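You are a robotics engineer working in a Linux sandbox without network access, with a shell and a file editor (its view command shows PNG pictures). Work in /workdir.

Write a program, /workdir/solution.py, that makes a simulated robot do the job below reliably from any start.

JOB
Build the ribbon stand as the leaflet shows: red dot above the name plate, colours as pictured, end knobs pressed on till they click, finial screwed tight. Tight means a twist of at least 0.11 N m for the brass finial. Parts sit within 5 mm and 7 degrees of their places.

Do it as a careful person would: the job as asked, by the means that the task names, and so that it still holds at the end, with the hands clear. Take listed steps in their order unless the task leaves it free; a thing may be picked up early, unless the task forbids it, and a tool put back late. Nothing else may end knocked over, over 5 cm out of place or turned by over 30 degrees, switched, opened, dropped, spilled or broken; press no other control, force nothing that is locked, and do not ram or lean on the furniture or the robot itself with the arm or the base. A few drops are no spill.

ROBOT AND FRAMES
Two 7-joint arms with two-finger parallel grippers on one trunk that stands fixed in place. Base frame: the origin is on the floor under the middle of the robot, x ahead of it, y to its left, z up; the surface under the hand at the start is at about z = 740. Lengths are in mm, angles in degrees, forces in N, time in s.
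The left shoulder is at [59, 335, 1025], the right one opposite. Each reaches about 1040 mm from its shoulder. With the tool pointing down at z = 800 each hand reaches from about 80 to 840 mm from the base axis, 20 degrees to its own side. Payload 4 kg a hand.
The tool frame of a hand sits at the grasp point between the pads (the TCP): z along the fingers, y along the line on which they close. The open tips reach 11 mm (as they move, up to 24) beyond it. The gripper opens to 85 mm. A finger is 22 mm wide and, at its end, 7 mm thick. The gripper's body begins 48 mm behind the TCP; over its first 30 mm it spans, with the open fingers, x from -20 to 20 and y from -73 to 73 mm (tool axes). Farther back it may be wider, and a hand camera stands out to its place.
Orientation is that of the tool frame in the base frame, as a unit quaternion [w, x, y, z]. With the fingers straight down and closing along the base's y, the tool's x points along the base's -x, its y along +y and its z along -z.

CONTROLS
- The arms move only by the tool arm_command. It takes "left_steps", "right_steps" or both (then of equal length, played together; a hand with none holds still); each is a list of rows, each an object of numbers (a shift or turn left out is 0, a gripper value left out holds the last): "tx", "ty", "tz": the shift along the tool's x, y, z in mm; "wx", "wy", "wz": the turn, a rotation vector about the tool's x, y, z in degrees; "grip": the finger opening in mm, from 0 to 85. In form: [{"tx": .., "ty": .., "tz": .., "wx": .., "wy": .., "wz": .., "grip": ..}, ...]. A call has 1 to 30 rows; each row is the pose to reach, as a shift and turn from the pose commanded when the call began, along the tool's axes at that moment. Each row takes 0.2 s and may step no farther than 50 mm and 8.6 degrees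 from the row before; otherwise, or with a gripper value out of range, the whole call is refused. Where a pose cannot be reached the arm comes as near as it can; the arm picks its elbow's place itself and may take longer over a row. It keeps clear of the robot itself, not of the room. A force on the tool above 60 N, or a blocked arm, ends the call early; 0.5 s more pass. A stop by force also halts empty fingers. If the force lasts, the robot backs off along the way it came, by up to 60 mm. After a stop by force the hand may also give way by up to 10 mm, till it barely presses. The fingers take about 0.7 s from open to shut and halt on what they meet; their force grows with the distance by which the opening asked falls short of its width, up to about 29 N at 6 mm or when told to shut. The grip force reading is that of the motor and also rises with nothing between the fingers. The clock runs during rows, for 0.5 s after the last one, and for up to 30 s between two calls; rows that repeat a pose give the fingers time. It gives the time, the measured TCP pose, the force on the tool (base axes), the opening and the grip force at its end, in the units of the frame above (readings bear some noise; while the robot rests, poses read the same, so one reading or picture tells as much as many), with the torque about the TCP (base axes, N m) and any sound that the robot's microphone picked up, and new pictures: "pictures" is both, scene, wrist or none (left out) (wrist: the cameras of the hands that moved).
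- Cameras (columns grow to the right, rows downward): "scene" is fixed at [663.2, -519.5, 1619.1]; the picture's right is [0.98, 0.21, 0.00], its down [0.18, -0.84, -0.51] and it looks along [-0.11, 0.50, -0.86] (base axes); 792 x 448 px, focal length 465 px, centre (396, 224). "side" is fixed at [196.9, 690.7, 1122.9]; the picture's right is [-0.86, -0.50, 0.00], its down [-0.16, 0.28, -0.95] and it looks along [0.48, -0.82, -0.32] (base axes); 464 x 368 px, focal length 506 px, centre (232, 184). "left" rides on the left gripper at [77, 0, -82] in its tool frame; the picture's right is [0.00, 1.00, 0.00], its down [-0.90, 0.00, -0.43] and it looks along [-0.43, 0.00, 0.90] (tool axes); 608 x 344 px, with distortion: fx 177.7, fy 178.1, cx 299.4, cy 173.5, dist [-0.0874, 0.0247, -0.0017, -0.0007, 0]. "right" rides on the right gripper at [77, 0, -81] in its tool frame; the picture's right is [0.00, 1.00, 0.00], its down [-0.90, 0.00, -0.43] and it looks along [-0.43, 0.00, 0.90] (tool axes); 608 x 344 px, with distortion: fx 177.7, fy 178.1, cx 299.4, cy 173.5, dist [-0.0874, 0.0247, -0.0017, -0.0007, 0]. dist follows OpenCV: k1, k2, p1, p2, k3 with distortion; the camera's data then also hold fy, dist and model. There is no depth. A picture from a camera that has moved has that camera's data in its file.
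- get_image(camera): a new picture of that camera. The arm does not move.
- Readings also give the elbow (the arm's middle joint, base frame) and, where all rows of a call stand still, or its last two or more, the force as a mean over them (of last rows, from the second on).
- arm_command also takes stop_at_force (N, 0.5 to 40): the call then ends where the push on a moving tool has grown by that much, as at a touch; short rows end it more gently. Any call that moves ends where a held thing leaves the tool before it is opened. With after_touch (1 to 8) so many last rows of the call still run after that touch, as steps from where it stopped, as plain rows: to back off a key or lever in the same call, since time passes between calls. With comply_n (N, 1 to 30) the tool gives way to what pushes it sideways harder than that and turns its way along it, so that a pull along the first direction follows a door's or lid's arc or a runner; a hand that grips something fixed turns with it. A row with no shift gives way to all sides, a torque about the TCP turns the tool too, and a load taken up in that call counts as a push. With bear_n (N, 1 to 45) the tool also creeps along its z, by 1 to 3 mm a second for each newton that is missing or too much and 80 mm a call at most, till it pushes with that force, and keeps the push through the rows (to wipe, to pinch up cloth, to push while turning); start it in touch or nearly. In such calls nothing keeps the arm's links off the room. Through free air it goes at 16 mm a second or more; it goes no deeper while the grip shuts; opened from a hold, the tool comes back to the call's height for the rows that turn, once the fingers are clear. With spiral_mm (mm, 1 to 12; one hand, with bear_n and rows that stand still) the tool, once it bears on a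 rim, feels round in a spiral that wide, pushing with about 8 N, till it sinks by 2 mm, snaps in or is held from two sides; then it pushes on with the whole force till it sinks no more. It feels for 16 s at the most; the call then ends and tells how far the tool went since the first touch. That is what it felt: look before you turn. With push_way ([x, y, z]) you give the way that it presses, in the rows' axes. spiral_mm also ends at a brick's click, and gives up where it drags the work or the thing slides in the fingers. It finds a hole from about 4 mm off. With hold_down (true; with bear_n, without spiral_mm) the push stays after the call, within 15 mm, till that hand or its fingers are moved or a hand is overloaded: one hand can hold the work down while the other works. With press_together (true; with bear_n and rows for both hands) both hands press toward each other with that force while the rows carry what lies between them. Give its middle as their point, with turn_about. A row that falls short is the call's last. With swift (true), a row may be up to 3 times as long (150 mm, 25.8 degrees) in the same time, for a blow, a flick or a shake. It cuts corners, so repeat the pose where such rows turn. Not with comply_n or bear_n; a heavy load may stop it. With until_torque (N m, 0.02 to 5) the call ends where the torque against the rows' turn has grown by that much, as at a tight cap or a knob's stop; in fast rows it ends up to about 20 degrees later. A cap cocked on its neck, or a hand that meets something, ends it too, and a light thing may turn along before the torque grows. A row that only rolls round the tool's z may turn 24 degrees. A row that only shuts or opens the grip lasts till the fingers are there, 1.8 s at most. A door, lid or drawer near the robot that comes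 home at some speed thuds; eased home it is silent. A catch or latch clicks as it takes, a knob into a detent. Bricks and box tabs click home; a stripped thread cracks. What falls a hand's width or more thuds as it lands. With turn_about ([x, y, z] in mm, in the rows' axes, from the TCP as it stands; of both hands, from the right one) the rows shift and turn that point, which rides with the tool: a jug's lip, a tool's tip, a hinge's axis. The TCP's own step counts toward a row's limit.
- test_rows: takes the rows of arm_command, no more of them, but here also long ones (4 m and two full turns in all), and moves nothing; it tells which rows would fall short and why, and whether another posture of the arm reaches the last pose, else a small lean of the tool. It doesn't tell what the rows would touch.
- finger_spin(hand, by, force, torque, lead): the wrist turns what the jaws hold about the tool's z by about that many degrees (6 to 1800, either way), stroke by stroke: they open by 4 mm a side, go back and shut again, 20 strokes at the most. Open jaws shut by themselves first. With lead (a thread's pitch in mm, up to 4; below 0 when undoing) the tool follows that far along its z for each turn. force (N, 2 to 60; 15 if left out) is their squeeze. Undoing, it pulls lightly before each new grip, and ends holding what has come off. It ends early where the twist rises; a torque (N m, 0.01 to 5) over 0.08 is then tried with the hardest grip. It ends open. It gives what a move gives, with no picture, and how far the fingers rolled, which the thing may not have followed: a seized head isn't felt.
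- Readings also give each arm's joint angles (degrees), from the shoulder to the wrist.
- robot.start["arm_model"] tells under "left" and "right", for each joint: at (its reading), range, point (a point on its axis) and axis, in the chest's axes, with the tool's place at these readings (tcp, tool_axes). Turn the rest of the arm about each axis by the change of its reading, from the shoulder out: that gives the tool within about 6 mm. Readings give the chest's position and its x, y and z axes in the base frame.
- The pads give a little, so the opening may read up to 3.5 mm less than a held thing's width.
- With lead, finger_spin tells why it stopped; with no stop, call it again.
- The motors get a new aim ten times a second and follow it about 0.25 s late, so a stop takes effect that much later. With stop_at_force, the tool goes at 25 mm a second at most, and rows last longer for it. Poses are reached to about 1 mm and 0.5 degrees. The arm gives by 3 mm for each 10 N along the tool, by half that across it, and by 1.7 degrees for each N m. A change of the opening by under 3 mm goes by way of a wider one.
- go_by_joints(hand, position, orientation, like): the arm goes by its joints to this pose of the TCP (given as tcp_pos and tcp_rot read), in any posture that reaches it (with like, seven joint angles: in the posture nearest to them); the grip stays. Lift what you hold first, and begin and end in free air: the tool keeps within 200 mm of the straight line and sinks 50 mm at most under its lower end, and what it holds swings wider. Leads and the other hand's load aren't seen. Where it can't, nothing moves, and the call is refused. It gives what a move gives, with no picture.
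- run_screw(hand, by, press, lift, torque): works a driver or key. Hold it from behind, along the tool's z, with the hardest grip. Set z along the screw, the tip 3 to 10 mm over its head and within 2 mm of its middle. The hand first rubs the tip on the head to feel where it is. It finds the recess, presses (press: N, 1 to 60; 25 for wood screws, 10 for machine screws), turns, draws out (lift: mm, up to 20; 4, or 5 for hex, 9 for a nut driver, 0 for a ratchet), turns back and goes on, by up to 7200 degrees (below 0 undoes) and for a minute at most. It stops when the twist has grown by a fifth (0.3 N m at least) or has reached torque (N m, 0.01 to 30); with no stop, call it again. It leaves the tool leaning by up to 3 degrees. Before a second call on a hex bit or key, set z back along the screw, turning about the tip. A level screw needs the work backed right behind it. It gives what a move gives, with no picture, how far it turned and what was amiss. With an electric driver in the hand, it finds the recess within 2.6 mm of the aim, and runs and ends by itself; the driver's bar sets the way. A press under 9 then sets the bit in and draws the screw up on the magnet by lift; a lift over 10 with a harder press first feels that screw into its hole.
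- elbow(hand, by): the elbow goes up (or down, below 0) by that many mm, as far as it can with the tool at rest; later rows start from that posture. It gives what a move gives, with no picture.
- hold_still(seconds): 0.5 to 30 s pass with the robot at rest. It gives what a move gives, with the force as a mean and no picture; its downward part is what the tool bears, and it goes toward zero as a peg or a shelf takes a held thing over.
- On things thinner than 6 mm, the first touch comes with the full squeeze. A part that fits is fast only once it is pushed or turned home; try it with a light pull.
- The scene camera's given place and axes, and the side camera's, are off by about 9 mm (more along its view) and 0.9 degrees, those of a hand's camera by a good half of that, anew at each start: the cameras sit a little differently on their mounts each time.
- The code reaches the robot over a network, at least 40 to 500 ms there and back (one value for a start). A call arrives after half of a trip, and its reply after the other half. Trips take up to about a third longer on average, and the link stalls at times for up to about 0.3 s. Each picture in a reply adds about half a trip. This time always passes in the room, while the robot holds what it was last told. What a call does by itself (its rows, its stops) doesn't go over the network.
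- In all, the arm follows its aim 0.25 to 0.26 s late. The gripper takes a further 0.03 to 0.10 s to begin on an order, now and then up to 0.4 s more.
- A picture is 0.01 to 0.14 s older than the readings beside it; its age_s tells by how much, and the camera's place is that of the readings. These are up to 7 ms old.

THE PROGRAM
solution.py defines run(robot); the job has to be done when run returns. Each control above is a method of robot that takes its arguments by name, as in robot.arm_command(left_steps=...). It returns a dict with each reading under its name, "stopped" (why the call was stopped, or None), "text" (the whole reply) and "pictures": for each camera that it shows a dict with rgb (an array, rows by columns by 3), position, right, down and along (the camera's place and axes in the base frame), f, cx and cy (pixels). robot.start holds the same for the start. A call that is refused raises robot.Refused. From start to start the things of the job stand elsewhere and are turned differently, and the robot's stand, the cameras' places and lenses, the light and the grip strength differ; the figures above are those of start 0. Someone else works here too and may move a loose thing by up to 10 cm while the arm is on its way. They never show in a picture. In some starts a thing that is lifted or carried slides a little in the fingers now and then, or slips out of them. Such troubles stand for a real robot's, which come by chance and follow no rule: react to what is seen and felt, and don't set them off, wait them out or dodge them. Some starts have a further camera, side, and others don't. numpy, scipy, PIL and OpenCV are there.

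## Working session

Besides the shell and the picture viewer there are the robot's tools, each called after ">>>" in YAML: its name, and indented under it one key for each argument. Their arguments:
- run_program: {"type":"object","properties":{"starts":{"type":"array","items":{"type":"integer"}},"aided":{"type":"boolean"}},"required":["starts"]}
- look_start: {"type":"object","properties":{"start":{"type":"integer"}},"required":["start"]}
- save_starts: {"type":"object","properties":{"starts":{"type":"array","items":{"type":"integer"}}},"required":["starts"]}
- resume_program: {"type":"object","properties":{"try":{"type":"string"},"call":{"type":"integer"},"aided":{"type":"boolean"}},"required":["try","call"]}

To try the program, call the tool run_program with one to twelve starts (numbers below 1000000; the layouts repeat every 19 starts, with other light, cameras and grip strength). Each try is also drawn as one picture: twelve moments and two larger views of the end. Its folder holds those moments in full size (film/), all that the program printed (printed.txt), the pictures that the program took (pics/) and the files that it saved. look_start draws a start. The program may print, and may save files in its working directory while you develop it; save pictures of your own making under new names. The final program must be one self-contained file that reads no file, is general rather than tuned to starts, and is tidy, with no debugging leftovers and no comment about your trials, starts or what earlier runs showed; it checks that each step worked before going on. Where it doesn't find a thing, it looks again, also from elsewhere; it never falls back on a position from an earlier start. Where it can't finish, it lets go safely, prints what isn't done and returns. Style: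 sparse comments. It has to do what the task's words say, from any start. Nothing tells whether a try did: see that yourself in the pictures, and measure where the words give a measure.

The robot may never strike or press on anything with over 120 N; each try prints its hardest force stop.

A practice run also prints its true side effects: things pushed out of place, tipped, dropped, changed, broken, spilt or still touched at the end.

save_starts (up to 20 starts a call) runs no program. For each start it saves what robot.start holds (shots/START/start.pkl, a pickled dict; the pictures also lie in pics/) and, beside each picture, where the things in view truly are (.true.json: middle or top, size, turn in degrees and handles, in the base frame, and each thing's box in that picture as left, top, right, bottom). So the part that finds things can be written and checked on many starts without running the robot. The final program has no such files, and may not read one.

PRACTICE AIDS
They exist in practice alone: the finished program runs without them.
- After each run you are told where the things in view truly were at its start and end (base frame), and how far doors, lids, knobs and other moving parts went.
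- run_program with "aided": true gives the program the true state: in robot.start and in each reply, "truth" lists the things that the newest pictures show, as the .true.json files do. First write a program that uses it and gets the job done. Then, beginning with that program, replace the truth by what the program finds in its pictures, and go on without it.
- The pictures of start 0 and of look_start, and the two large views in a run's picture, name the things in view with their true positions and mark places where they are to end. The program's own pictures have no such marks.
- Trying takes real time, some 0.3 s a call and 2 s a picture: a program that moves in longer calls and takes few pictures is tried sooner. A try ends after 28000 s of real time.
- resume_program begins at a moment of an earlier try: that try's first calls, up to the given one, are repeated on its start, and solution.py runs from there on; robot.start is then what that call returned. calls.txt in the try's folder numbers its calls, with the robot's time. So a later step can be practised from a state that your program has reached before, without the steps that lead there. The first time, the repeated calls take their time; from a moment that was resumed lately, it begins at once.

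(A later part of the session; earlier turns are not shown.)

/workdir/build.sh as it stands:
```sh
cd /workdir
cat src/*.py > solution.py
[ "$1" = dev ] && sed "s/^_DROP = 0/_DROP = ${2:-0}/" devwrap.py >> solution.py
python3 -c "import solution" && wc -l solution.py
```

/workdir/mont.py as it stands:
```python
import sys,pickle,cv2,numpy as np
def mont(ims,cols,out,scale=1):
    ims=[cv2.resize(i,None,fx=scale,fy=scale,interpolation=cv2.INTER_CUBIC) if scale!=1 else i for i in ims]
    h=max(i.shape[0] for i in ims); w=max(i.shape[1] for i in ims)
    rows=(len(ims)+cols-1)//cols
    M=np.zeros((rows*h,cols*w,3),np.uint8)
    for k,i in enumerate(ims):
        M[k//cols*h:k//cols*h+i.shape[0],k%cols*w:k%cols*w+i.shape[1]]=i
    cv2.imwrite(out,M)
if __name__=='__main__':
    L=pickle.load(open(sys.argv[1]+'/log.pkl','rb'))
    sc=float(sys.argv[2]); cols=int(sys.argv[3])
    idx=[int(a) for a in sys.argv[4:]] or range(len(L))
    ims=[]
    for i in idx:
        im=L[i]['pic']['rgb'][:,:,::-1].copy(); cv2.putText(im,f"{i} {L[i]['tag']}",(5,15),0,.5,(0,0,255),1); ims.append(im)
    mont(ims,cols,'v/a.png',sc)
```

>>> run_program:
  starts: [100,101,102,103,104,105,106,107,108,109,110,111]

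```text
start 100: the program ran to its end; ended at 1406 s after 525 calls; force stops 0; side effects: none; picture: runs/018_start100/film.png
truly, at the start (base frame, mm): iron foot middle [467.0, -5.0, 761.0], turned -3.0 degrees; wooden post middle [624.0, -1.0, 848.0], turned 158.0 degrees; spool arm middle [306.0, 192.0, 789.0], turned -74.0 degrees; small red ribbon spool middle [440.0, -199.0, 755.0], turned -148.0 degrees; spool arm middle [324.0, 125.0, 789.0], turned -74.0 degrees; small gold ribbon spool middle [573.0, -383.0, 755.0], turned 145.0 degrees; spool arm middle [373.0, 211.0, 789.0], turned -74.0 degrees; small blue ribbon spool middle [529.0, -116.0, 755.0], turned -85.0 degrees; spool arm middle [392.0, 144.0, 789.0], turned -74.0 degrees; small pink ribbon spool middle [363.0, -320.0, 755.0], turned -9.0 degrees; brass finial middle [334.0, -81.0, 758.0], turned -121.0 degrees; end knob middle [462.0, 156.0, 750.0], turned 127.0 degrees; end knob middle [334.0, 43.0, 750.0], turned -73.0 degrees; end knob middle [329.0, -12.0, 750.0], turned -90.0 degrees; end knob middle [404.0, -106.0, 750.0], turned -104.0 degrees; arm holder middle [349.0, 168.0, 755.0], turned -74.0 degrees
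truly, at the end (base frame, mm): iron foot middle [486.0, 13.0, 761.0], turned -90.0 degrees; wooden post middle [486.0, 13.0, 860.0], turned -90.0 degrees; spool arm middle [486.0, 44.0, 897.0], turned -180.0 degrees; small red ribbon spool middle [486.0, 53.0, 818.0], turned 1.0 degrees; spool arm middle [486.0, -18.0, 933.0], turned -180.0 degrees; small gold ribbon spool middle [486.0, -27.0, 854.0], turned 2.0 degrees; spool arm middle [486.0, 44.0, 819.0], turned -177.0 degrees; small blue ribbon spool middle [486.0, 53.0, 896.0], turned 3.0 degrees; spool arm middle [486.0, -18.0, 855.0], turned -180.0 degrees; small pink ribbon spool middle [486.0, -27.0, 932.0], turned -2.0 degrees; brass finial middle [486.0, 13.0, 975.0], turned -156.0 degrees; end knob middle [486.0, 86.0, 818.0], turned 0.0 degrees; end knob middle [486.0, 86.0, 896.0], turned 2.0 degrees; end knob middle [486.0, -60.0, 932.0], turned -2.0 degrees; end knob middle [487.0, -60.0, 854.0], turned 3.0 degrees
At the gold spool: the gold spool was not between the fingers.
At the pink spool: the pink spool slipped out of the fingers.
At the pink spool: the pink spool slipped out of the fingers.
At the pink spool: the pink spool slipped out of the fingers.
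At the knob for the gold spool: the knob slipped out of the fingers.
The ribbon stand is built.

start 101: the program ran to its end; ended at 1197 s after 396 calls; force stops 0; side effects: none; picture: runs/018_start101/film.png
truly, at the start (base frame, mm): iron foot middle [467.0, 35.0, 761.0], turned 1.0 degrees; wooden post middle [539.0, 374.0, 848.0], turned 86.0 degrees; spool arm middle [381.0, 321.0, 789.0], turned -85.0 degrees; small red ribbon spool middle [448.0, -204.0, 755.0], turned 101.0 degrees; spool arm middle [387.0, 252.0, 789.0], turned -85.0 degrees; small gold ribbon spool middle [619.0, -21.0, 755.0], turned -74.0 degrees; spool arm middle [450.0, 328.0, 789.0], turned -85.0 degrees; small blue ribbon spool middle [652.0, -166.0, 755.0], turned -142.0 degrees; spool arm middle [457.0, 258.0, 789.0], turned -85.0 degrees; small pink ribbon spool middle [586.0, -342.0, 755.0], turned -142.0 degrees; brass finial middle [478.0, -120.0, 758.0], turned -97.0 degrees; end knob middle [392.0, 410.0, 750.0], turned -165.0 degrees; end knob middle [623.0, 209.0, 750.0], turned -100.0 degrees; end knob middle [459.0, 126.0, 750.0], turned -87.0 degrees; end knob middle [528.0, -116.0, 750.0], turned -179.0 degrees; arm holder middle [419.0, 290.0, 755.0], turned -85.0 degrees
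truly, at the end (base frame, mm): iron foot middle [506.0, 12.0, 761.0], turned 90.0 degrees; wooden post middle [506.0, 12.0, 860.0], turned 90.0 degrees; spool arm middle [506.0, 44.0, 933.0], turned -10.0 degrees; small red ribbon spool middle [506.0, -28.0, 818.0], turned 173.0 degrees; spool arm middle [506.0, -19.0, 897.0], turned -179.0 degrees; small gold ribbon spool middle [506.0, 53.0, 854.0], turned -179.0 degrees; spool arm middle [506.0, 44.0, 855.0], turned -10.0 degrees; small blue ribbon spool middle [506.0, -29.0, 896.0], turned -2.0 degrees; spool arm middle [506.0, -19.0, 819.0], turned -10.0 degrees; small pink ribbon spool middle [506.0, 52.0, 932.0], turned 0.0 degrees; brass finial middle [506.0, 12.0, 975.0], turned -172.0 degrees; end knob middle [506.0, 85.0, 854.0], turned 0.0 degrees; end knob middle [506.0, 85.0, 932.0], turned -4.0 degrees; end knob middle [507.0, -60.0, 896.0], turned 172.0 degrees; end knob middle [506.0, -61.0, 818.0], turned 0.0 degrees; arm holder middle [419.0, 290.0, 755.0], turned -85.0 degrees
The ribbon stand is built.

start 102: the program ran to its end; ended at 1132 s after 385 calls; force stops 0; side effects: none; picture: runs/018_start102/film.png
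truly, at the start (base frame, mm): iron foot middle [581.0, 153.0, 761.0], turned -84.0 degrees; wooden post middle [404.0, 46.0, 848.0], turned 121.0 degrees; spool arm middle [392.0, 313.0, 789.0], turned -81.0 degrees; small red ribbon spool middle [516.0, -383.0, 755.0], turned -61.0 degrees; spool arm middle [404.0, 244.0, 789.0], turned -81.0 degrees; small gold ribbon spool middle [619.0, -367.0, 755.0], turned 45.0 degrees; spool arm middle [461.0, 325.0, 789.0], turned -81.0 degrees; small blue ribbon spool middle [469.0, -252.0, 755.0], turned -14.0 degrees; spool arm middle [473.0, 256.0, 789.0], turned -81.0 degrees; small pink ribbon spool middle [516.0, -31.0, 755.0], turned -79.0 degrees; brass finial middle [602.0, -239.0, 758.0], turned 148.0 degrees; end knob middle [497.0, 399.0, 750.0], turned 67.0 degrees; end knob middle [337.0, 100.0, 750.0], turned -116.0 degrees; end knob middle [295.0, 45.0, 750.0], turned -23.0 degrees; end knob middle [287.0, -93.0, 750.0], turned -128.0 degrees; arm holder middle [432.0, 284.0, 755.0], turned -81.0 degrees
truly, at the end (base frame, mm): iron foot middle [581.0, 110.0, 761.0], turned -90.0 degrees; wooden post middle [581.0, 110.0, 860.0], turned -90.0 degrees; spool arm middle [581.0, 141.0, 897.0], turned -171.0 degrees; small red ribbon spool middle [581.0, 150.0, 818.0], turned -174.0 degrees; spool arm middle [581.0, 79.0, 933.0], turned -179.0 degrees; small gold ribbon spool middle [582.0, 71.0, 854.0], turned 178.0 degrees; spool arm middle [581.0, 141.0, 819.0], turned -10.0 degrees; small blue ribbon spool middle [581.0, 148.0, 896.0], turned 180.0 degrees; spool arm middle [582.0, 79.0, 855.0], turned -170.0 degrees; small pink ribbon spool middle [581.0, 68.0, 932.0], turned -22.0 degrees;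 brass finial middle [581.0, 110.0, 975.0], turned 105.0 degrees; end knob middle [581.0, 183.0, 818.0], turned 178.0 degrees; end knob middle [582.0, 182.0, 896.0], turned -174.0 degrees; end knob middle [582.0, 37.0, 932.0], turned -175.0 degrees; end knob middle [582.0, 37.0, 854.0], turned 0.0 degrees; arm holder middle [431.0, 284.0, 755.0], turned -80.0 degrees
The ribbon stand is built.

start 103: the program ran to its end; ended at 1312 s after 430 calls; force stops 0; side effects: none; picture: runs/018_start103/film.png
truly, at the start (base frame, mm): iron foot middle [432.0, -142.0, 761.0], turned 80.0 degrees; wooden post middle [357.0, 140.0, 848.0], turned 30.0 degrees; spool arm middle [455.0, 316.0, 789.0], turned -57.0 degrees; small red ribbon spool middle [561.0, -117.0, 755.0], turned 152.0 degrees; spool arm middle [493.0, 257.0, 789.0], turned -57.0 degrees; small gold ribbon spool middle [598.0, -344.0, 755.0], turned -174.0 degrees; spool arm middle [514.0, 354.0, 789.0], turned -57.0 degrees; small blue ribbon spool middle [590.0, -11.0, 755.0], turned 100.0 degrees; spool arm middle [552.0, 296.0, 789.0], turned -57.0 degrees; small pink ribbon spool middle [387.0, -340.0, 755.0], turned 147.0 degrees; brass finial middle [547.0, -258.0, 758.0], turned -102.0 degrees; end knob middle [361.0, 200.0, 750.0], turned 84.0 degrees; end knob middle [542.0, 63.0, 750.0], turned 25.0 degrees; end knob middle [491.0, 128.0, 750.0], turned -69.0 degrees; end knob middle [430.0, 8.0, 750.0], turned 95.0 degrees; arm holder middle [504.0, 306.0, 755.0], turned -57.0 degrees
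truly, at the end (base frame, mm): iron foot middle [432.0, -143.0, 761.0], turned 80.0 degrees; wooden post middle [432.0, -142.0, 860.0], turned 80.0 degrees; spool arm middle [437.0, -112.0, 933.0], turned 180.0 degrees; small red ribbon spool middle [425.0, -183.0, 818.0], turned -4.0 degrees; spool arm middle [427.0, -174.0, 897.0], turned -19.0 degrees; small gold ribbon spool middle [439.0, -103.0, 854.0], turned -8.0 degrees; spool arm middle [437.0, -112.0, 855.0], turned -19.0 degrees; small blue ribbon spool middle [425.0, -183.0, 896.0], turned 164.0 degrees; spool arm middle [427.0, -174.0, 819.0], turned 180.0 degrees; small pink ribbon spool middle [439.0, -104.0, 932.0], turned 140.0 degrees; brass finial middle [432.0, -142.0, 975.0], turned 24.0 degrees; end knob middle [444.0, -71.0, 854.0], turned -3.0 degrees; end knob middle [420.0, -215.0, 896.0], turned 171.0 degrees; end knob middle [444.0, -71.0, 932.0], turned 176.0 degrees; end knob middle [420.0, -215.0, 818.0], turned -12.0 degrees; arm holder middle [502.0, 306.0, 755.0], turned -55.0 degrees
The ribbon stand is built.

start 104: the program ran to its end; ended at 1246 s after 461 calls; force stops 0; side effects: none; picture: runs/018_start104/film.png
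truly, at the start (base frame, mm): iron foot middle [562.0, 80.0, 761.0], turned -103.0 degrees; wooden post middle [417.0, 177.0, 848.0], turned -131.0 degrees; spool arm middle [500.0, 324.0, 789.0], turned -99.0 degrees; small red ribbon spool middle [406.0, -84.0, 755.0], turned 161.0 degrees; spool arm middle [489.0, 255.0, 789.0], turned -99.0 degrees; small gold ribbon spool middle [611.0, -119.0, 755.0], turned 173.0 degrees; spool arm middle [569.0, 313.0, 789.0], turned -99.0 degrees; small blue ribbon spool middle [382.0, -191.0, 755.0], turned -138.0 degrees; spool arm middle [558.0, 244.0, 789.0], turned -99.0 degrees; small pink ribbon spool middle [702.0, -300.0, 755.0], turned -43.0 degrees; brass finial middle [547.0, -247.0, 758.0], turned 170.0 degrees; end knob middle [649.0, 251.0, 750.0], turned 22.0 degrees; end knob middle [380.0, -7.0, 750.0], turned 43.0 degrees; end knob middle [611.0, -50.0, 750.0], turned -49.0 degrees; end knob middle [517.0, -102.0, 750.0], turned -143.0 degrees; arm holder middle [529.0, 284.0, 755.0], turned -99.0 degrees
truly, at the end (base frame, mm): iron foot middle [562.0, 80.0, 761.0], turned -103.0 degrees; wooden post middle [562.0, 80.0, 860.0], turned -103.0 degrees; spool arm middle [569.0, 111.0, 897.0], turned -15.0 degrees; small red ribbon spool middle [571.0, 119.0, 818.0], turned -12.0 degrees; spool arm middle [556.0, 50.0, 933.0], turned 169.0 degrees; small gold ribbon spool middle [554.0, 41.0, 854.0], turned -12.0 degrees; spool arm middle [569.0, 111.0, 819.0], turned -16.0 degrees; small blue ribbon spool middle [571.0, 121.0, 896.0], turned -18.0 degrees; spool arm middle [556.0, 50.0, 855.0], turned 169.0 degrees; small pink ribbon spool middle [555.0, 43.0, 932.0], turned 168.0 degrees; brass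 finial middle [562.0, 80.0, 975.0], turned 112.0 degrees; end knob middle [579.0, 151.0, 818.0], turned 165.0 degrees; end knob middle [578.0, 151.0, 896.0], turned 162.0 degrees; end knob middle [547.0, 9.0, 932.0], turned 170.0 degrees; end knob middle [547.0, 9.0, 854.0], turned -14.0 degrees; arm holder middle [529.0, 284.0, 755.0], turned -99.0 degrees
The ribbon stand is built.

start 105: the program ran to its end; ended at 1347 s after 437 calls; force stops 0; side effects: none; picture: runs/018_start105/film.png
truly, at the start (base frame, mm): iron foot middle [546.0, 26.0, 761.0], turned 129.0 degrees; wooden post middle [399.0, 291.0, 848.0], turned -157.0 degrees; spool arm middle [501.0, 319.0, 789.0], turned -71.0 degrees; small red ribbon spool middle [464.0, -229.0, 755.0], turned 98.0 degrees; spool arm middle [524.0, 252.0, 789.0], turned -71.0 degrees; small gold ribbon spool middle [632.0, -145.0, 755.0], turned -7.0 degrees; spool arm middle [568.0, 341.0, 789.0], turned -71.0 degrees; small blue ribbon spool middle [480.0, -136.0, 755.0], turned 120.0 degrees; spool arm middle [590.0, 275.0, 789.0], turned -71.0 degrees; small pink ribbon spool middle [368.0, -333.0, 755.0], turned -31.0 degrees; brass finial middle [639.0, -236.0, 758.0], turned -10.0 degrees; end knob middle [566.0, 176.0, 750.0], turned 74.0 degrees; end knob middle [351.0, -30.0, 750.0], turned -34.0 degrees; end knob middle [391.0, 61.0, 750.0], turned -80.0 degrees; end knob middle [621.0, -335.0, 750.0], turned 72.0 degrees; arm holder middle [546.0, 297.0, 755.0], turned -71.0 degrees
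truly, at the end (base frame, mm): iron foot middle [547.0, 24.0, 761.0], turned 90.0 degrees; wooden post middle [547.0, 24.0, 860.0], turned 90.0 degrees; spool arm middle [547.0, 55.0, 933.0], turned -171.0 degrees; small red ribbon spool middle [547.0, -16.0, 818.0], turned 88.0 degrees; spool arm middle [547.0, -7.0, 897.0], turned -170.0 degrees; small gold ribbon spool middle [547.0, 66.0, 854.0], turned 180.0 degrees; spool arm middle [547.0, 55.0, 855.0], turned -10.0 degrees; small blue ribbon spool middle [547.0, -17.0, 896.0], turned 6.0 degrees; spool arm middle [547.0, -7.0, 819.0], turned -180.0 degrees; small pink ribbon spool middle [547.0, 64.0, 932.0], turned 180.0 degrees; brass finial middle [547.0, 24.0, 975.0], turned 35.0 degrees; end knob middle [547.0, 97.0, 854.0], turned 177.0 degrees; end knob middle [547.0, -49.0, 896.0], turned -175.0 degrees; end knob middle [547.0, 97.0, 932.0], turned -178.0 degrees; end knob middle [546.0, -49.0, 818.0], turned 13.0 degrees; arm holder middle [547.0, 297.0, 755.0], turned -72.0 degrees
At the blue spool: the blue spool is not where it was.
The ribbon stand is built.

start 106: the program ran to its end; ended at 1125 s after 374 calls; force stops 0; side effects: none; picture: runs/018_start106/film.png
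truly, at the start (base frame, mm): iron foot middle [530.0, 13.0, 761.0], turned 96.0 degrees; wooden post middle [543.0, 184.0, 848.0], turned -51.0 degrees; spool arm middle [332.0, 108.0, 789.0], turned -88.0 degrees; small red ribbon spool middle [639.0, -401.0, 755.0], turned 171.0 degrees; spool arm middle [334.0, 38.0, 789.0], turned -88.0 degrees; small gold ribbon spool middle [400.0, -150.0, 755.0], turned -12.0 degrees; spool arm middle [402.0, 111.0, 789.0], turned -88.0 degrees; small blue ribbon spool middle [527.0, -231.0, 755.0], turned -5.0 degrees; spool arm middle [404.0, 41.0, 789.0], turned -88.0 degrees; small pink ribbon spool middle [524.0, -383.0, 755.0], turned -120.0 degrees; brass finial middle [314.0, -366.0, 758.0], turned 15.0 degrees; end knob middle [245.0, 102.0, 750.0], turned -6.0 degrees; end knob middle [425.0, -65.0, 750.0], turned 81.0 degrees; end knob middle [278.0, -159.0, 750.0], turned -126.0 degrees; end knob middle [368.0, -226.0, 750.0], turned 162.0 degrees; arm holder middle [368.0, 75.0, 755.0], turned -88.0 degrees
truly, at the end (base frame, mm): iron foot middle [530.0, 13.0, 761.0], turned 96.0 degrees; wooden post middle [530.0, 13.0, 860.0], turned 96.0 degrees; spool arm middle [527.0, 44.0, 933.0], turned -174.0 degrees; small red ribbon spool middle [534.0, -28.0, 818.0], turned 5.0 degrees; spool arm middle [533.0, -18.0, 897.0], turned 6.0 degrees; small gold ribbon spool middle [526.0, 53.0, 854.0], turned -175.0 degrees; spool arm middle [527.0, 44.0, 855.0], turned -165.0 degrees; small blue ribbon spool middle [534.0, -28.0, 896.0], turned -174.0 degrees; spool arm middle [533.0, -19.0, 819.0], turned -4.0 degrees; small pink ribbon spool middle [526.0, 52.0, 932.0], turned 4.0 degrees; brass finial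 middle [530.0, 13.0, 975.0], turned 6.0 degrees; end knob middle [523.0, 85.0, 854.0], turned -180.0 degrees; end knob middle [523.0, 85.0, 932.0], turned -174.0 degrees; end knob middle [537.0, -60.0, 818.0], turned 8.0 degrees
The ribbon stand is built.

start 107: the program ran to its end; ended at 1302 s after 465 calls; force stops 0; side effects: none; picture: runs/018_start107/film.png
truly, at the start (base frame, mm): iron foot middle [440.0, 118.0, 761.0], turned -88.0 degrees; wooden post middle [660.0, 353.0, 848.0], turned -33.0 degrees; spool arm middle [343.0, 366.0, 789.0], turned -76.0 degrees; small red ribbon spool middle [693.0, -281.0, 755.0], turned -52.0 degrees; spool arm middle [360.0, 299.0, 789.0], turned -76.0 degrees; small gold ribbon spool middle [510.0, -202.0, 755.0], turned 117.0 degrees; spool arm middle [410.0, 384.0, 789.0], turned -76.0 degrees; small blue ribbon spool middle [611.0, 164.0, 755.0], turned -133.0 degrees; spool arm middle [428.0, 316.0, 789.0], turned -76.0 degrees; small pink ribbon spool middle [419.0, -196.0, 755.0], turned -120.0 degrees; brass finial middle [512.0, -34.0, 758.0], turned -48.0 degrees; end knob middle [325.0, 151.0, 750.0], turned 151.0 degrees; end knob middle [337.0, 97.0, 750.0], turned -97.0 degrees; end knob middle [408.0, -68.0, 750.0], turned -60.0 degrees; end knob middle [531.0, -101.0, 750.0], turned 101.0 degrees; arm holder middle [385.0, 341.0, 755.0], turned -76.0 degrees
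truly, at the end (base frame, mm): iron foot middle [513.0, 81.0, 761.0], turned -90.0 degrees; wooden post middle [513.0, 81.0, 860.0], turned -90.0 degrees; spool arm middle [513.0, 112.0, 897.0], turned -9.0 degrees; small red ribbon spool middle [513.0, 121.0, 818.0], turned -95.0 degrees; spool arm middle [513.0, 50.0, 933.0], turned -179.0 degrees; small gold ribbon spool middle [513.0, 41.0, 854.0], turned 174.0 degrees; spool arm middle [513.0, 112.0, 819.0], turned -9.0 degrees; small blue ribbon spool middle [513.0, 121.0, 896.0], turned -25.0 degrees; spool arm middle [513.0, 50.0, 855.0], turned -170.0 degrees; small pink ribbon spool middle [513.0, 42.0, 932.0], turned -1.0 degrees; brass finial middle [513.0, 81.0, 975.0], turned -42.0 degrees; end knob middle [513.0, 154.0, 818.0], turned 1.0 degrees; end knob middle [512.0, 154.0, 896.0], turned -177.0 degrees; end knob middle [514.0, 8.0, 854.0], turned -107.0 degrees; end knob middle [514.0, 9.0, 932.0], turned 12.0 degrees; arm holder middle [385.0, 342.0, 755.0], turned -75.0 degrees
At the post: the foot is not where it was.
At the finial: the finial slipped out of the fingers.
The ribbon stand is built.

start 108: the program ran to its end; ended at 1177 s after 403 calls; force stops 0; side effects: none; picture: runs/018_start108/film.png
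truly, at the start (base frame, mm): iron foot middle [562.0, 151.0, 761.0], turned -13.0 degrees; wooden post middle [740.0, 349.0, 848.0], turned -104.0 degrees; spool arm middle [490.0, 346.0, 789.0], turned -85.0 degrees; small red ribbon spool middle [533.0, -385.0, 755.0], turned 12.0 degrees; spool arm middle [497.0, 277.0, 789.0], turned -85.0 degrees; small gold ribbon spool middle [502.0, -201.0, 755.0], turned 128.0 degrees; spool arm middle [560.0, 353.0, 789.0], turned -85.0 degrees; small blue ribbon spool middle [395.0, -154.0, 755.0], turned -76.0 degrees; spool arm middle [567.0, 283.0, 789.0], turned -85.0 degrees; small pink ribbon spool middle [630.0, -55.0, 755.0], turned 31.0 degrees; brass finial middle [584.0, -246.0, 758.0], turned -110.0 degrees; end knob middle [445.0, 208.0, 750.0], turned -82.0 degrees; end knob middle [413.0, 93.0, 750.0], turned -97.0 degrees; end knob middle [418.0, 23.0, 750.0], turned 49.0 degrees; end knob middle [583.0, -149.0, 750.0], turned 64.0 degrees; arm holder middle [529.0, 315.0, 755.0], turned -85.0 degrees
truly, at the end (base frame, mm): iron foot middle [563.0, 70.0, 761.0], turned -90.0 degrees; wooden post middle [563.0, 70.0, 860.0], turned -90.0 degrees; spool arm middle [563.0, 101.0, 897.0], turned -10.0 degrees; small red ribbon spool middle [563.0, 111.0, 818.0], turned -180.0 degrees; spool arm middle [563.0, 39.0, 933.0], turned -10.0 degrees; small gold ribbon spool middle [562.0, 30.0, 854.0], turned 6.0 degrees; spool arm middle [563.0, 101.0, 819.0], turned -10.0 degrees; small blue ribbon spool middle [563.0, 110.0, 896.0], turned -179.0 degrees; spool arm middle [563.0, 38.0, 855.0], turned -180.0 degrees; small pink ribbon spool middle [563.0, 30.0, 932.0], turned 179.0 degrees; brass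 finial middle [563.0, 70.0, 975.0], turned 11.0 degrees; end knob middle [563.0, 142.0, 818.0], turned -177.0 degrees; end knob middle [563.0, 142.0, 896.0], turned -175.0 degrees; end knob middle [563.0, -3.0, 932.0], turned 179.0 degrees; end knob middle [562.0, -3.0, 854.0], turned 176.0 degrees; arm holder middle [528.0, 314.0, 755.0], turned -84.0 degrees
The ribbon stand is built.

start 109: the program ran to its end; ended at 1231 s after 401 calls; force stops 0; side effects: none; picture: runs/018_start109/film.png
truly, at the start (base frame, mm): iron foot middle [447.0, 47.0, 761.0], turned 105.0 degrees; wooden post middle [590.0, 286.0, 848.0], turned -84.0 degrees; spool arm middle [325.0, 254.0, 789.0], turned -72.0 degrees; small red ribbon spool middle [302.0, -320.0, 755.0], turned -1.0 degrees; spool arm middle [346.0, 188.0, 789.0], turned -72.0 degrees; small gold ribbon spool middle [540.0, -438.0, 755.0], turned -174.0 degrees; spool arm middle [391.0, 276.0, 789.0], turned -72.0 degrees; small blue ribbon spool middle [428.0, -130.0, 755.0], turned -125.0 degrees; spool arm middle [413.0, 209.0, 789.0], turned -72.0 degrees; small pink ribbon spool middle [460.0, -236.0, 755.0], turned -174.0 degrees; brass finial middle [366.0, -335.0, 758.0], turned 171.0 degrees; end knob middle [256.0, 172.0, 750.0], turned 36.0 degrees; end knob middle [332.0, 125.0, 750.0], turned -20.0 degrees; end knob middle [274.0, 58.0, 750.0], turned -132.0 degrees; end knob middle [341.0, -165.0, 750.0], turned 104.0 degrees; arm holder middle [369.0, 232.0, 755.0], turned -72.0 degrees
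truly, at the end (base frame, mm): iron foot middle [447.0, 47.0, 761.0], turned 105.0 degrees; wooden post middle [447.0, 47.0, 860.0], turned 105.0 degrees; spool arm middle [439.0, 77.0, 933.0], turned -165.0 degrees; small red ribbon spool middle [457.0, 8.0, 818.0], turned -163.0 degrees; spool arm middle [455.0, 17.0, 897.0], turned -164.0 degrees; small gold ribbon spool middle [436.0, 86.0, 854.0], turned 15.0 degrees; spool arm middle [439.0, 77.0, 855.0], turned -163.0 degrees; small blue ribbon spool middle [457.0, 9.0, 896.0], turned 14.0 degrees; spool arm middle [455.0, 17.0, 819.0], turned -165.0 degrees; small pink ribbon spool middle [437.0, 84.0, 932.0], turned 14.0 degrees; brass finial middle [447.0, 47.0, 975.0], turned -55.0 degrees; end knob middle [428.0, 117.0, 854.0], turned 21.0 degrees; end knob middle [428.0, 117.0, 932.0], turned -165.0 degrees; end knob middle [466.0, -23.0, 896.0], turned 15.0 degrees; end knob middle [466.0, -23.0, 818.0], turned -173.0 degrees; arm holder middle [369.0, 231.0, 755.0], turned -72.0 degrees
The ribbon stand is built.

start 110: the program ran to its end; ended at 1153 s after 414 calls; force stops 0; side effects: none; picture: runs/018_start110/film.png
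truly, at the start (base frame, mm): iron foot middle [493.0, -44.0, 761.0], turned -179.0 degrees; wooden post middle [592.0, 238.0, 848.0], turned -82.0 degrees; spool arm middle [378.0, 282.0, 789.0], turned -105.0 degrees; small red ribbon spool middle [353.0, -29.0, 755.0], turned 170.0 degrees; spool arm middle [360.0, 214.0, 789.0], turned -105.0 degrees; small gold ribbon spool middle [594.0, -373.0, 755.0], turned 126.0 degrees; spool arm middle [445.0, 264.0, 789.0], turned -105.0 degrees; small blue ribbon spool middle [455.0, -286.0, 755.0], turned 41.0 degrees; spool arm middle [427.0, 196.0, 789.0], turned -105.0 degrees; small pink ribbon spool middle [615.0, -242.0, 755.0], turned -73.0 degrees; brass finial middle [806.0, -267.0, 758.0], turned 42.0 degrees; end knob middle [527.0, 169.0, 750.0], turned -152.0 degrees; end knob middle [565.0, 74.0, 750.0], turned 43.0 degrees; end knob middle [621.0, 18.0, 750.0], turned 159.0 degrees; end knob middle [609.0, -99.0, 750.0], turned -154.0 degrees; arm holder middle [403.0, 239.0, 755.0], turned -105.0 degrees
truly, at the end (base frame, mm): iron foot middle [494.0, -44.0, 761.0], turned -90.0 degrees; wooden post middle [494.0, -45.0, 860.0], turned -90.0 degrees; spool arm middle [494.0, -13.0, 897.0], turned -10.0 degrees; small red ribbon spool middle [494.0, -4.0, 818.0], turned -2.0 degrees; spool arm middle [494.0, -76.0, 855.0], turned -3.0 degrees; small gold ribbon spool middle [494.0, -84.0, 854.0], turned 1.0 degrees; spool arm middle [494.0, -13.0, 819.0], turned -10.0 degrees; small blue ribbon spool middle [494.0, -5.0, 896.0], turned 174.0 degrees; spool arm middle [494.0, -76.0, 933.0], turned -3.0 degrees; small pink ribbon spool middle [494.0, -85.0, 932.0], turned -177.0 degrees; brass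 finial middle [494.0, -45.0, 975.0], turned 132.0 degrees; end knob middle [495.0, 28.0, 818.0], turned -1.0 degrees; end knob middle [494.0, 28.0, 896.0], turned 178.0 degrees; end knob middle [494.0, -117.0, 932.0], turned 1.0 degrees; end knob middle [494.0, -117.0, 854.0], turned -1.0 degrees; arm holder middle [402.0, 239.0, 755.0], turned -105.0 degrees
At the gold spool: the gold spool is not where it was.
The ribbon stand is built.

start 111: the program ran to its end; ended at 1759 s after 624 calls; force stops 0; side effects: none; picture: runs/018_start111/film.png
truly, at the start (base frame, mm): iron foot middle [597.0, -23.0, 761.0], turned 97.0 degrees; wooden post middle [784.0, 253.0, 848.0], turned 77.0 degrees; spool arm middle [523.0, 334.0, 789.0], turned -79.0 degrees; small red ribbon spool middle [466.0, -374.0, 755.0], turned 113.0 degrees; spool arm middle [537.0, 266.0, 789.0], turned -79.0 degrees; small gold ribbon spool middle [623.0, -164.0, 755.0], turned 8.0 degrees; spool arm middle [592.0, 348.0, 789.0], turned -79.0 degrees; small blue ribbon spool middle [607.0, -272.0, 755.0], turned 72.0 degrees; spool arm middle [606.0, 279.0, 789.0], turned -79.0 degrees; small pink ribbon spool middle [483.0, -250.0, 755.0], turned -75.0 degrees; brass finial middle [650.0, -380.0, 758.0], turned -130.0 degrees; end knob middle [463.0, 401.0, 750.0], turned -117.0 degrees; end knob middle [404.0, 28.0, 750.0], turned -83.0 degrees; end knob middle [473.0, -132.0, 750.0], turned 93.0 degrees; end knob middle [707.0, -50.0, 750.0], turned -127.0 degrees; arm holder middle [564.0, 307.0, 755.0], turned -79.0 degrees
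truly, at the end (base frame, mm): iron foot middle [598.0, -23.0, 761.0], turned 97.0 degrees; wooden post middle [597.0, -23.0, 860.0], turned 97.0 degrees; spool arm middle [593.0, 8.0, 933.0], turned -2.0 degrees; small red ribbon spool middle [602.0, -63.0, 818.0], turned 10.0 degrees; spool arm middle [601.0, -54.0, 897.0], turned -173.0 degrees; small gold ribbon spool middle [592.0, 17.0, 854.0], turned 1.0 degrees; spool arm middle [593.0, 8.0, 855.0], turned -2.0 degrees; small blue ribbon spool middle [602.0, -63.0, 896.0], turned 178.0 degrees; spool arm middle [601.0, -54.0, 819.0], turned -173.0 degrees; small pink ribbon spool middle [593.0, 17.0, 932.0], turned -170.0 degrees; brass finial middle [597.0, -23.0, 975.0], turned 163.0 degrees; end knob middle [588.0, 49.0, 854.0], turned 5.0 degrees; end knob middle [606.0, -95.0, 818.0], turned 2.0 degrees; end knob middle [132.0, 130.0, 60.0], turned -24.0 degrees; end knob middle [606.0, -95.0, 896.0], turned 5.0 degrees; arm holder middle [563.0, 307.0, 755.0], turned -79.0 degrees
At the knob for the red spool: the knob slipped out of the fingers.
At the knob for the pink spool: no such part is to be seen.
At the knob for the pink spool: no such part is to be seen.
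At the knob for the pink spool: no such part is to be seen.
At the knob for the pink spool: no such part is to be seen.
At the knob for the pink spool: no such part is to be seen.
At the knob for the pink spool: no such part is to be seen.
At the knob for the pink spool: no hand can bring it.
At the knob for the pink spool: no hand can bring it.
Not done: knob for the pink spool.
```

```bash
cd /workdir; cp solution.py exp/solution018.py; cp -r src exp/src018; ls runs/018_start100 runs/018_start100/film; head -c 1500 runs/018_start100/calls.txt; echo; grep -n "left the tool" runs/018_*/calls.txt | cut -c1-220
```

```text
runs/018_start100:
calls.txt
film
film.png
pics
printed.txt
solution.py

runs/018_start100/film:
00_0s.png
01_25s.png
02_79s.png
03_108s.png
04_147s.png
05_263s.png
06_433s.png
07_611s.png
08_759s.png
09_937s.png
10_1287s.png
11_1406s.png
1 1.2 s arm_command
2 2.6 s arm_command
3 5.3 s go_by_joints
4 8.6 s go_by_joints
5 10.3 s arm_command
6 10.4 s get_image
7 14.5 s arm_command
8 14.6 s get_image
9 18.1 s arm_command
10 18.2 s get_image
11 25.1 s arm_command
12 27.1 s arm_command
13 27.2 s get_image
14 29.5 s elbow
15 33.2 s arm_command
16 33.3 s get_image
17 36.1 s arm_command
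18 38.0 s arm_command
19 38.0 s get_image
20 42.2 s arm_command
21 42.3 s get_image
22 45.8 s arm_command
23 45.9 s get_image
24 52.7 s arm_command
25 54.6 s arm_command
26 54.7 s get_image
27 57.1 s elbow
28 60.8 s arm_command
29 60.9 s get_image
30 74.3 s arm_command
31 75.5 s arm_command
32 79.5 s arm_command
33 79.6 s get_image
34 81.2 s arm_command
35 83.8 s arm_command
36 86.0 s arm_command
37 89.5 s arm_command
38 93.3 s arm_command
39 93.4 s get_image
40 95.1 s arm_command
41 97.5 s arm_command
42 99.4 s arm_command
43 101.8 s arm_command
44 103.8 s arm_command
45 103.9 s get_image
46 107.9 s arm_command
47 109.2 s arm_command
48 114.6 s arm_command
49 114.7 s get_image
50 116.2 s arm_command
51 118.8 s arm_command
52 120.2 s arm_command
53 123.0 s arm_command
54 127.9 s arm_command
55 129.2 s arm_command
56 135.9 s arm_command
57 136.7 s arm_command
58 137.7 s arm_command
59 137.8 s get_image
60 138.0 s get_image
61 139.8 s arm_command
62 141.4 s arm_command
63 146.7 s arm_command
64 147.9 s arm_command
65 150.3 s arm_command
66 150.4 s get_image
67 150.5 s get_image
68 154.5 s arm_command
69 155.8 s arm_command
70 157.4 s elb
```

View /workdir/runs/018_start106/film.png

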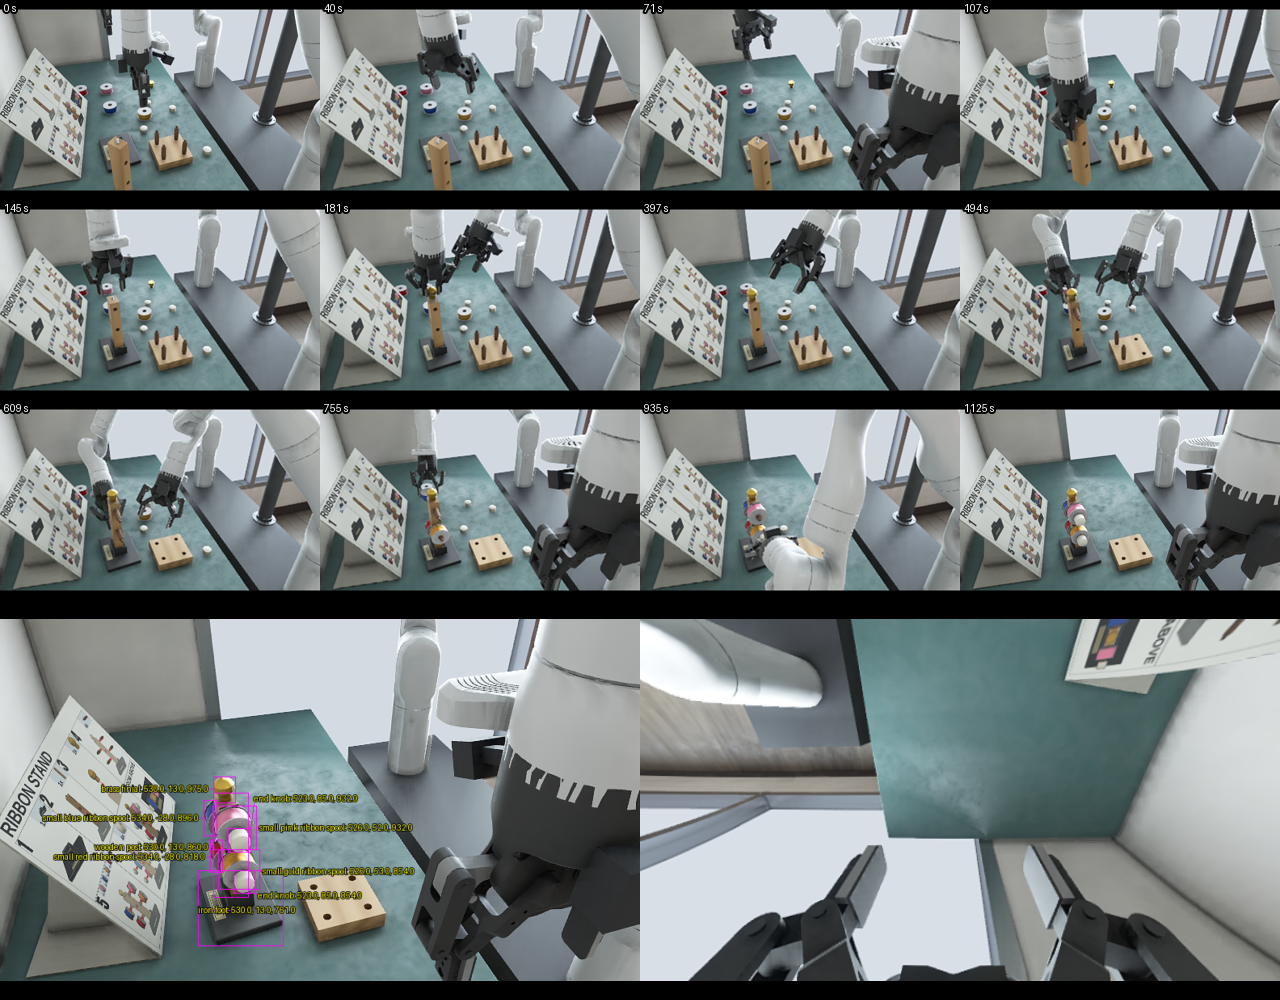

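```bash
cd /workdir && cat > last.py <<'E'
import glob,sys,cv2,numpy as np
from mont import mont
ims=[]
for d in sorted(glob.glob('runs/%s_*'%sys.argv[1])):
    F=sorted(glob.glob(d+'/pics/*.png'),key=lambda f:int(f.split('/')[-1].split('_')[0]))
    im=cv2.resize(cv2.imread(F[-2]),None,fx=.8,fy=.8,interpolation=cv2.INTER_AREA); cv2.putText(im,d.split('start')[1],(4,20),0,.7,(0,0,255),2); ims.append(im)
mont(ims,3,'v/a.png')
E
python3 last.py 018
```

```text
(no output)
```

View /workdir/v/a.png

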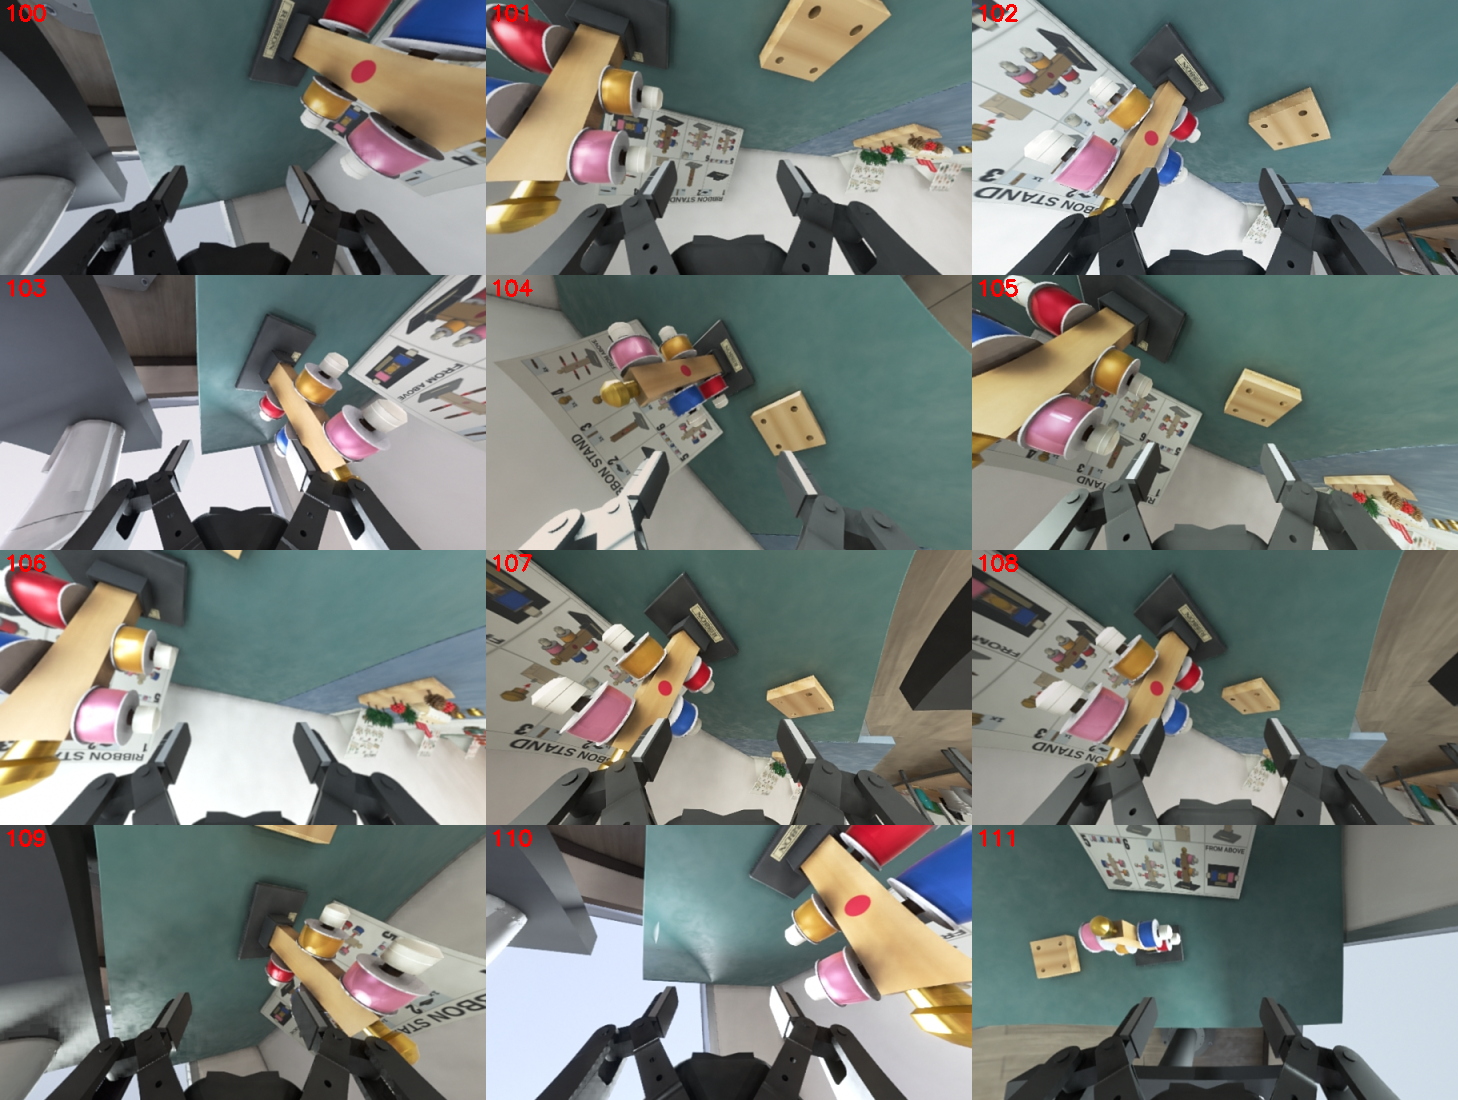

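```bash
cd /workdir && python3 - <<'E'
import glob,cv2
from mont import mont
F=sorted(glob.glob('runs/018_start106/pics/*.png'),key=lambda f:int(f.split('/')[-1].split('_')[0]))
mont([cv2.imread(f) for f in F[-4:-2]],2,'v/a.png')
E
cat runs/01[1367]_*/dev.txt | grep -o "heard: [a-z ,]*" | sort | uniq -c; sh build.sh dev
```

```text
      3 heard: pop
     99 heard: snap
     34 heard: thud
      2 heard: thud, thud
      1 heard: thud, thud, thud
      1 heard: thud, thud, thud, thud
1992 solution.py
```

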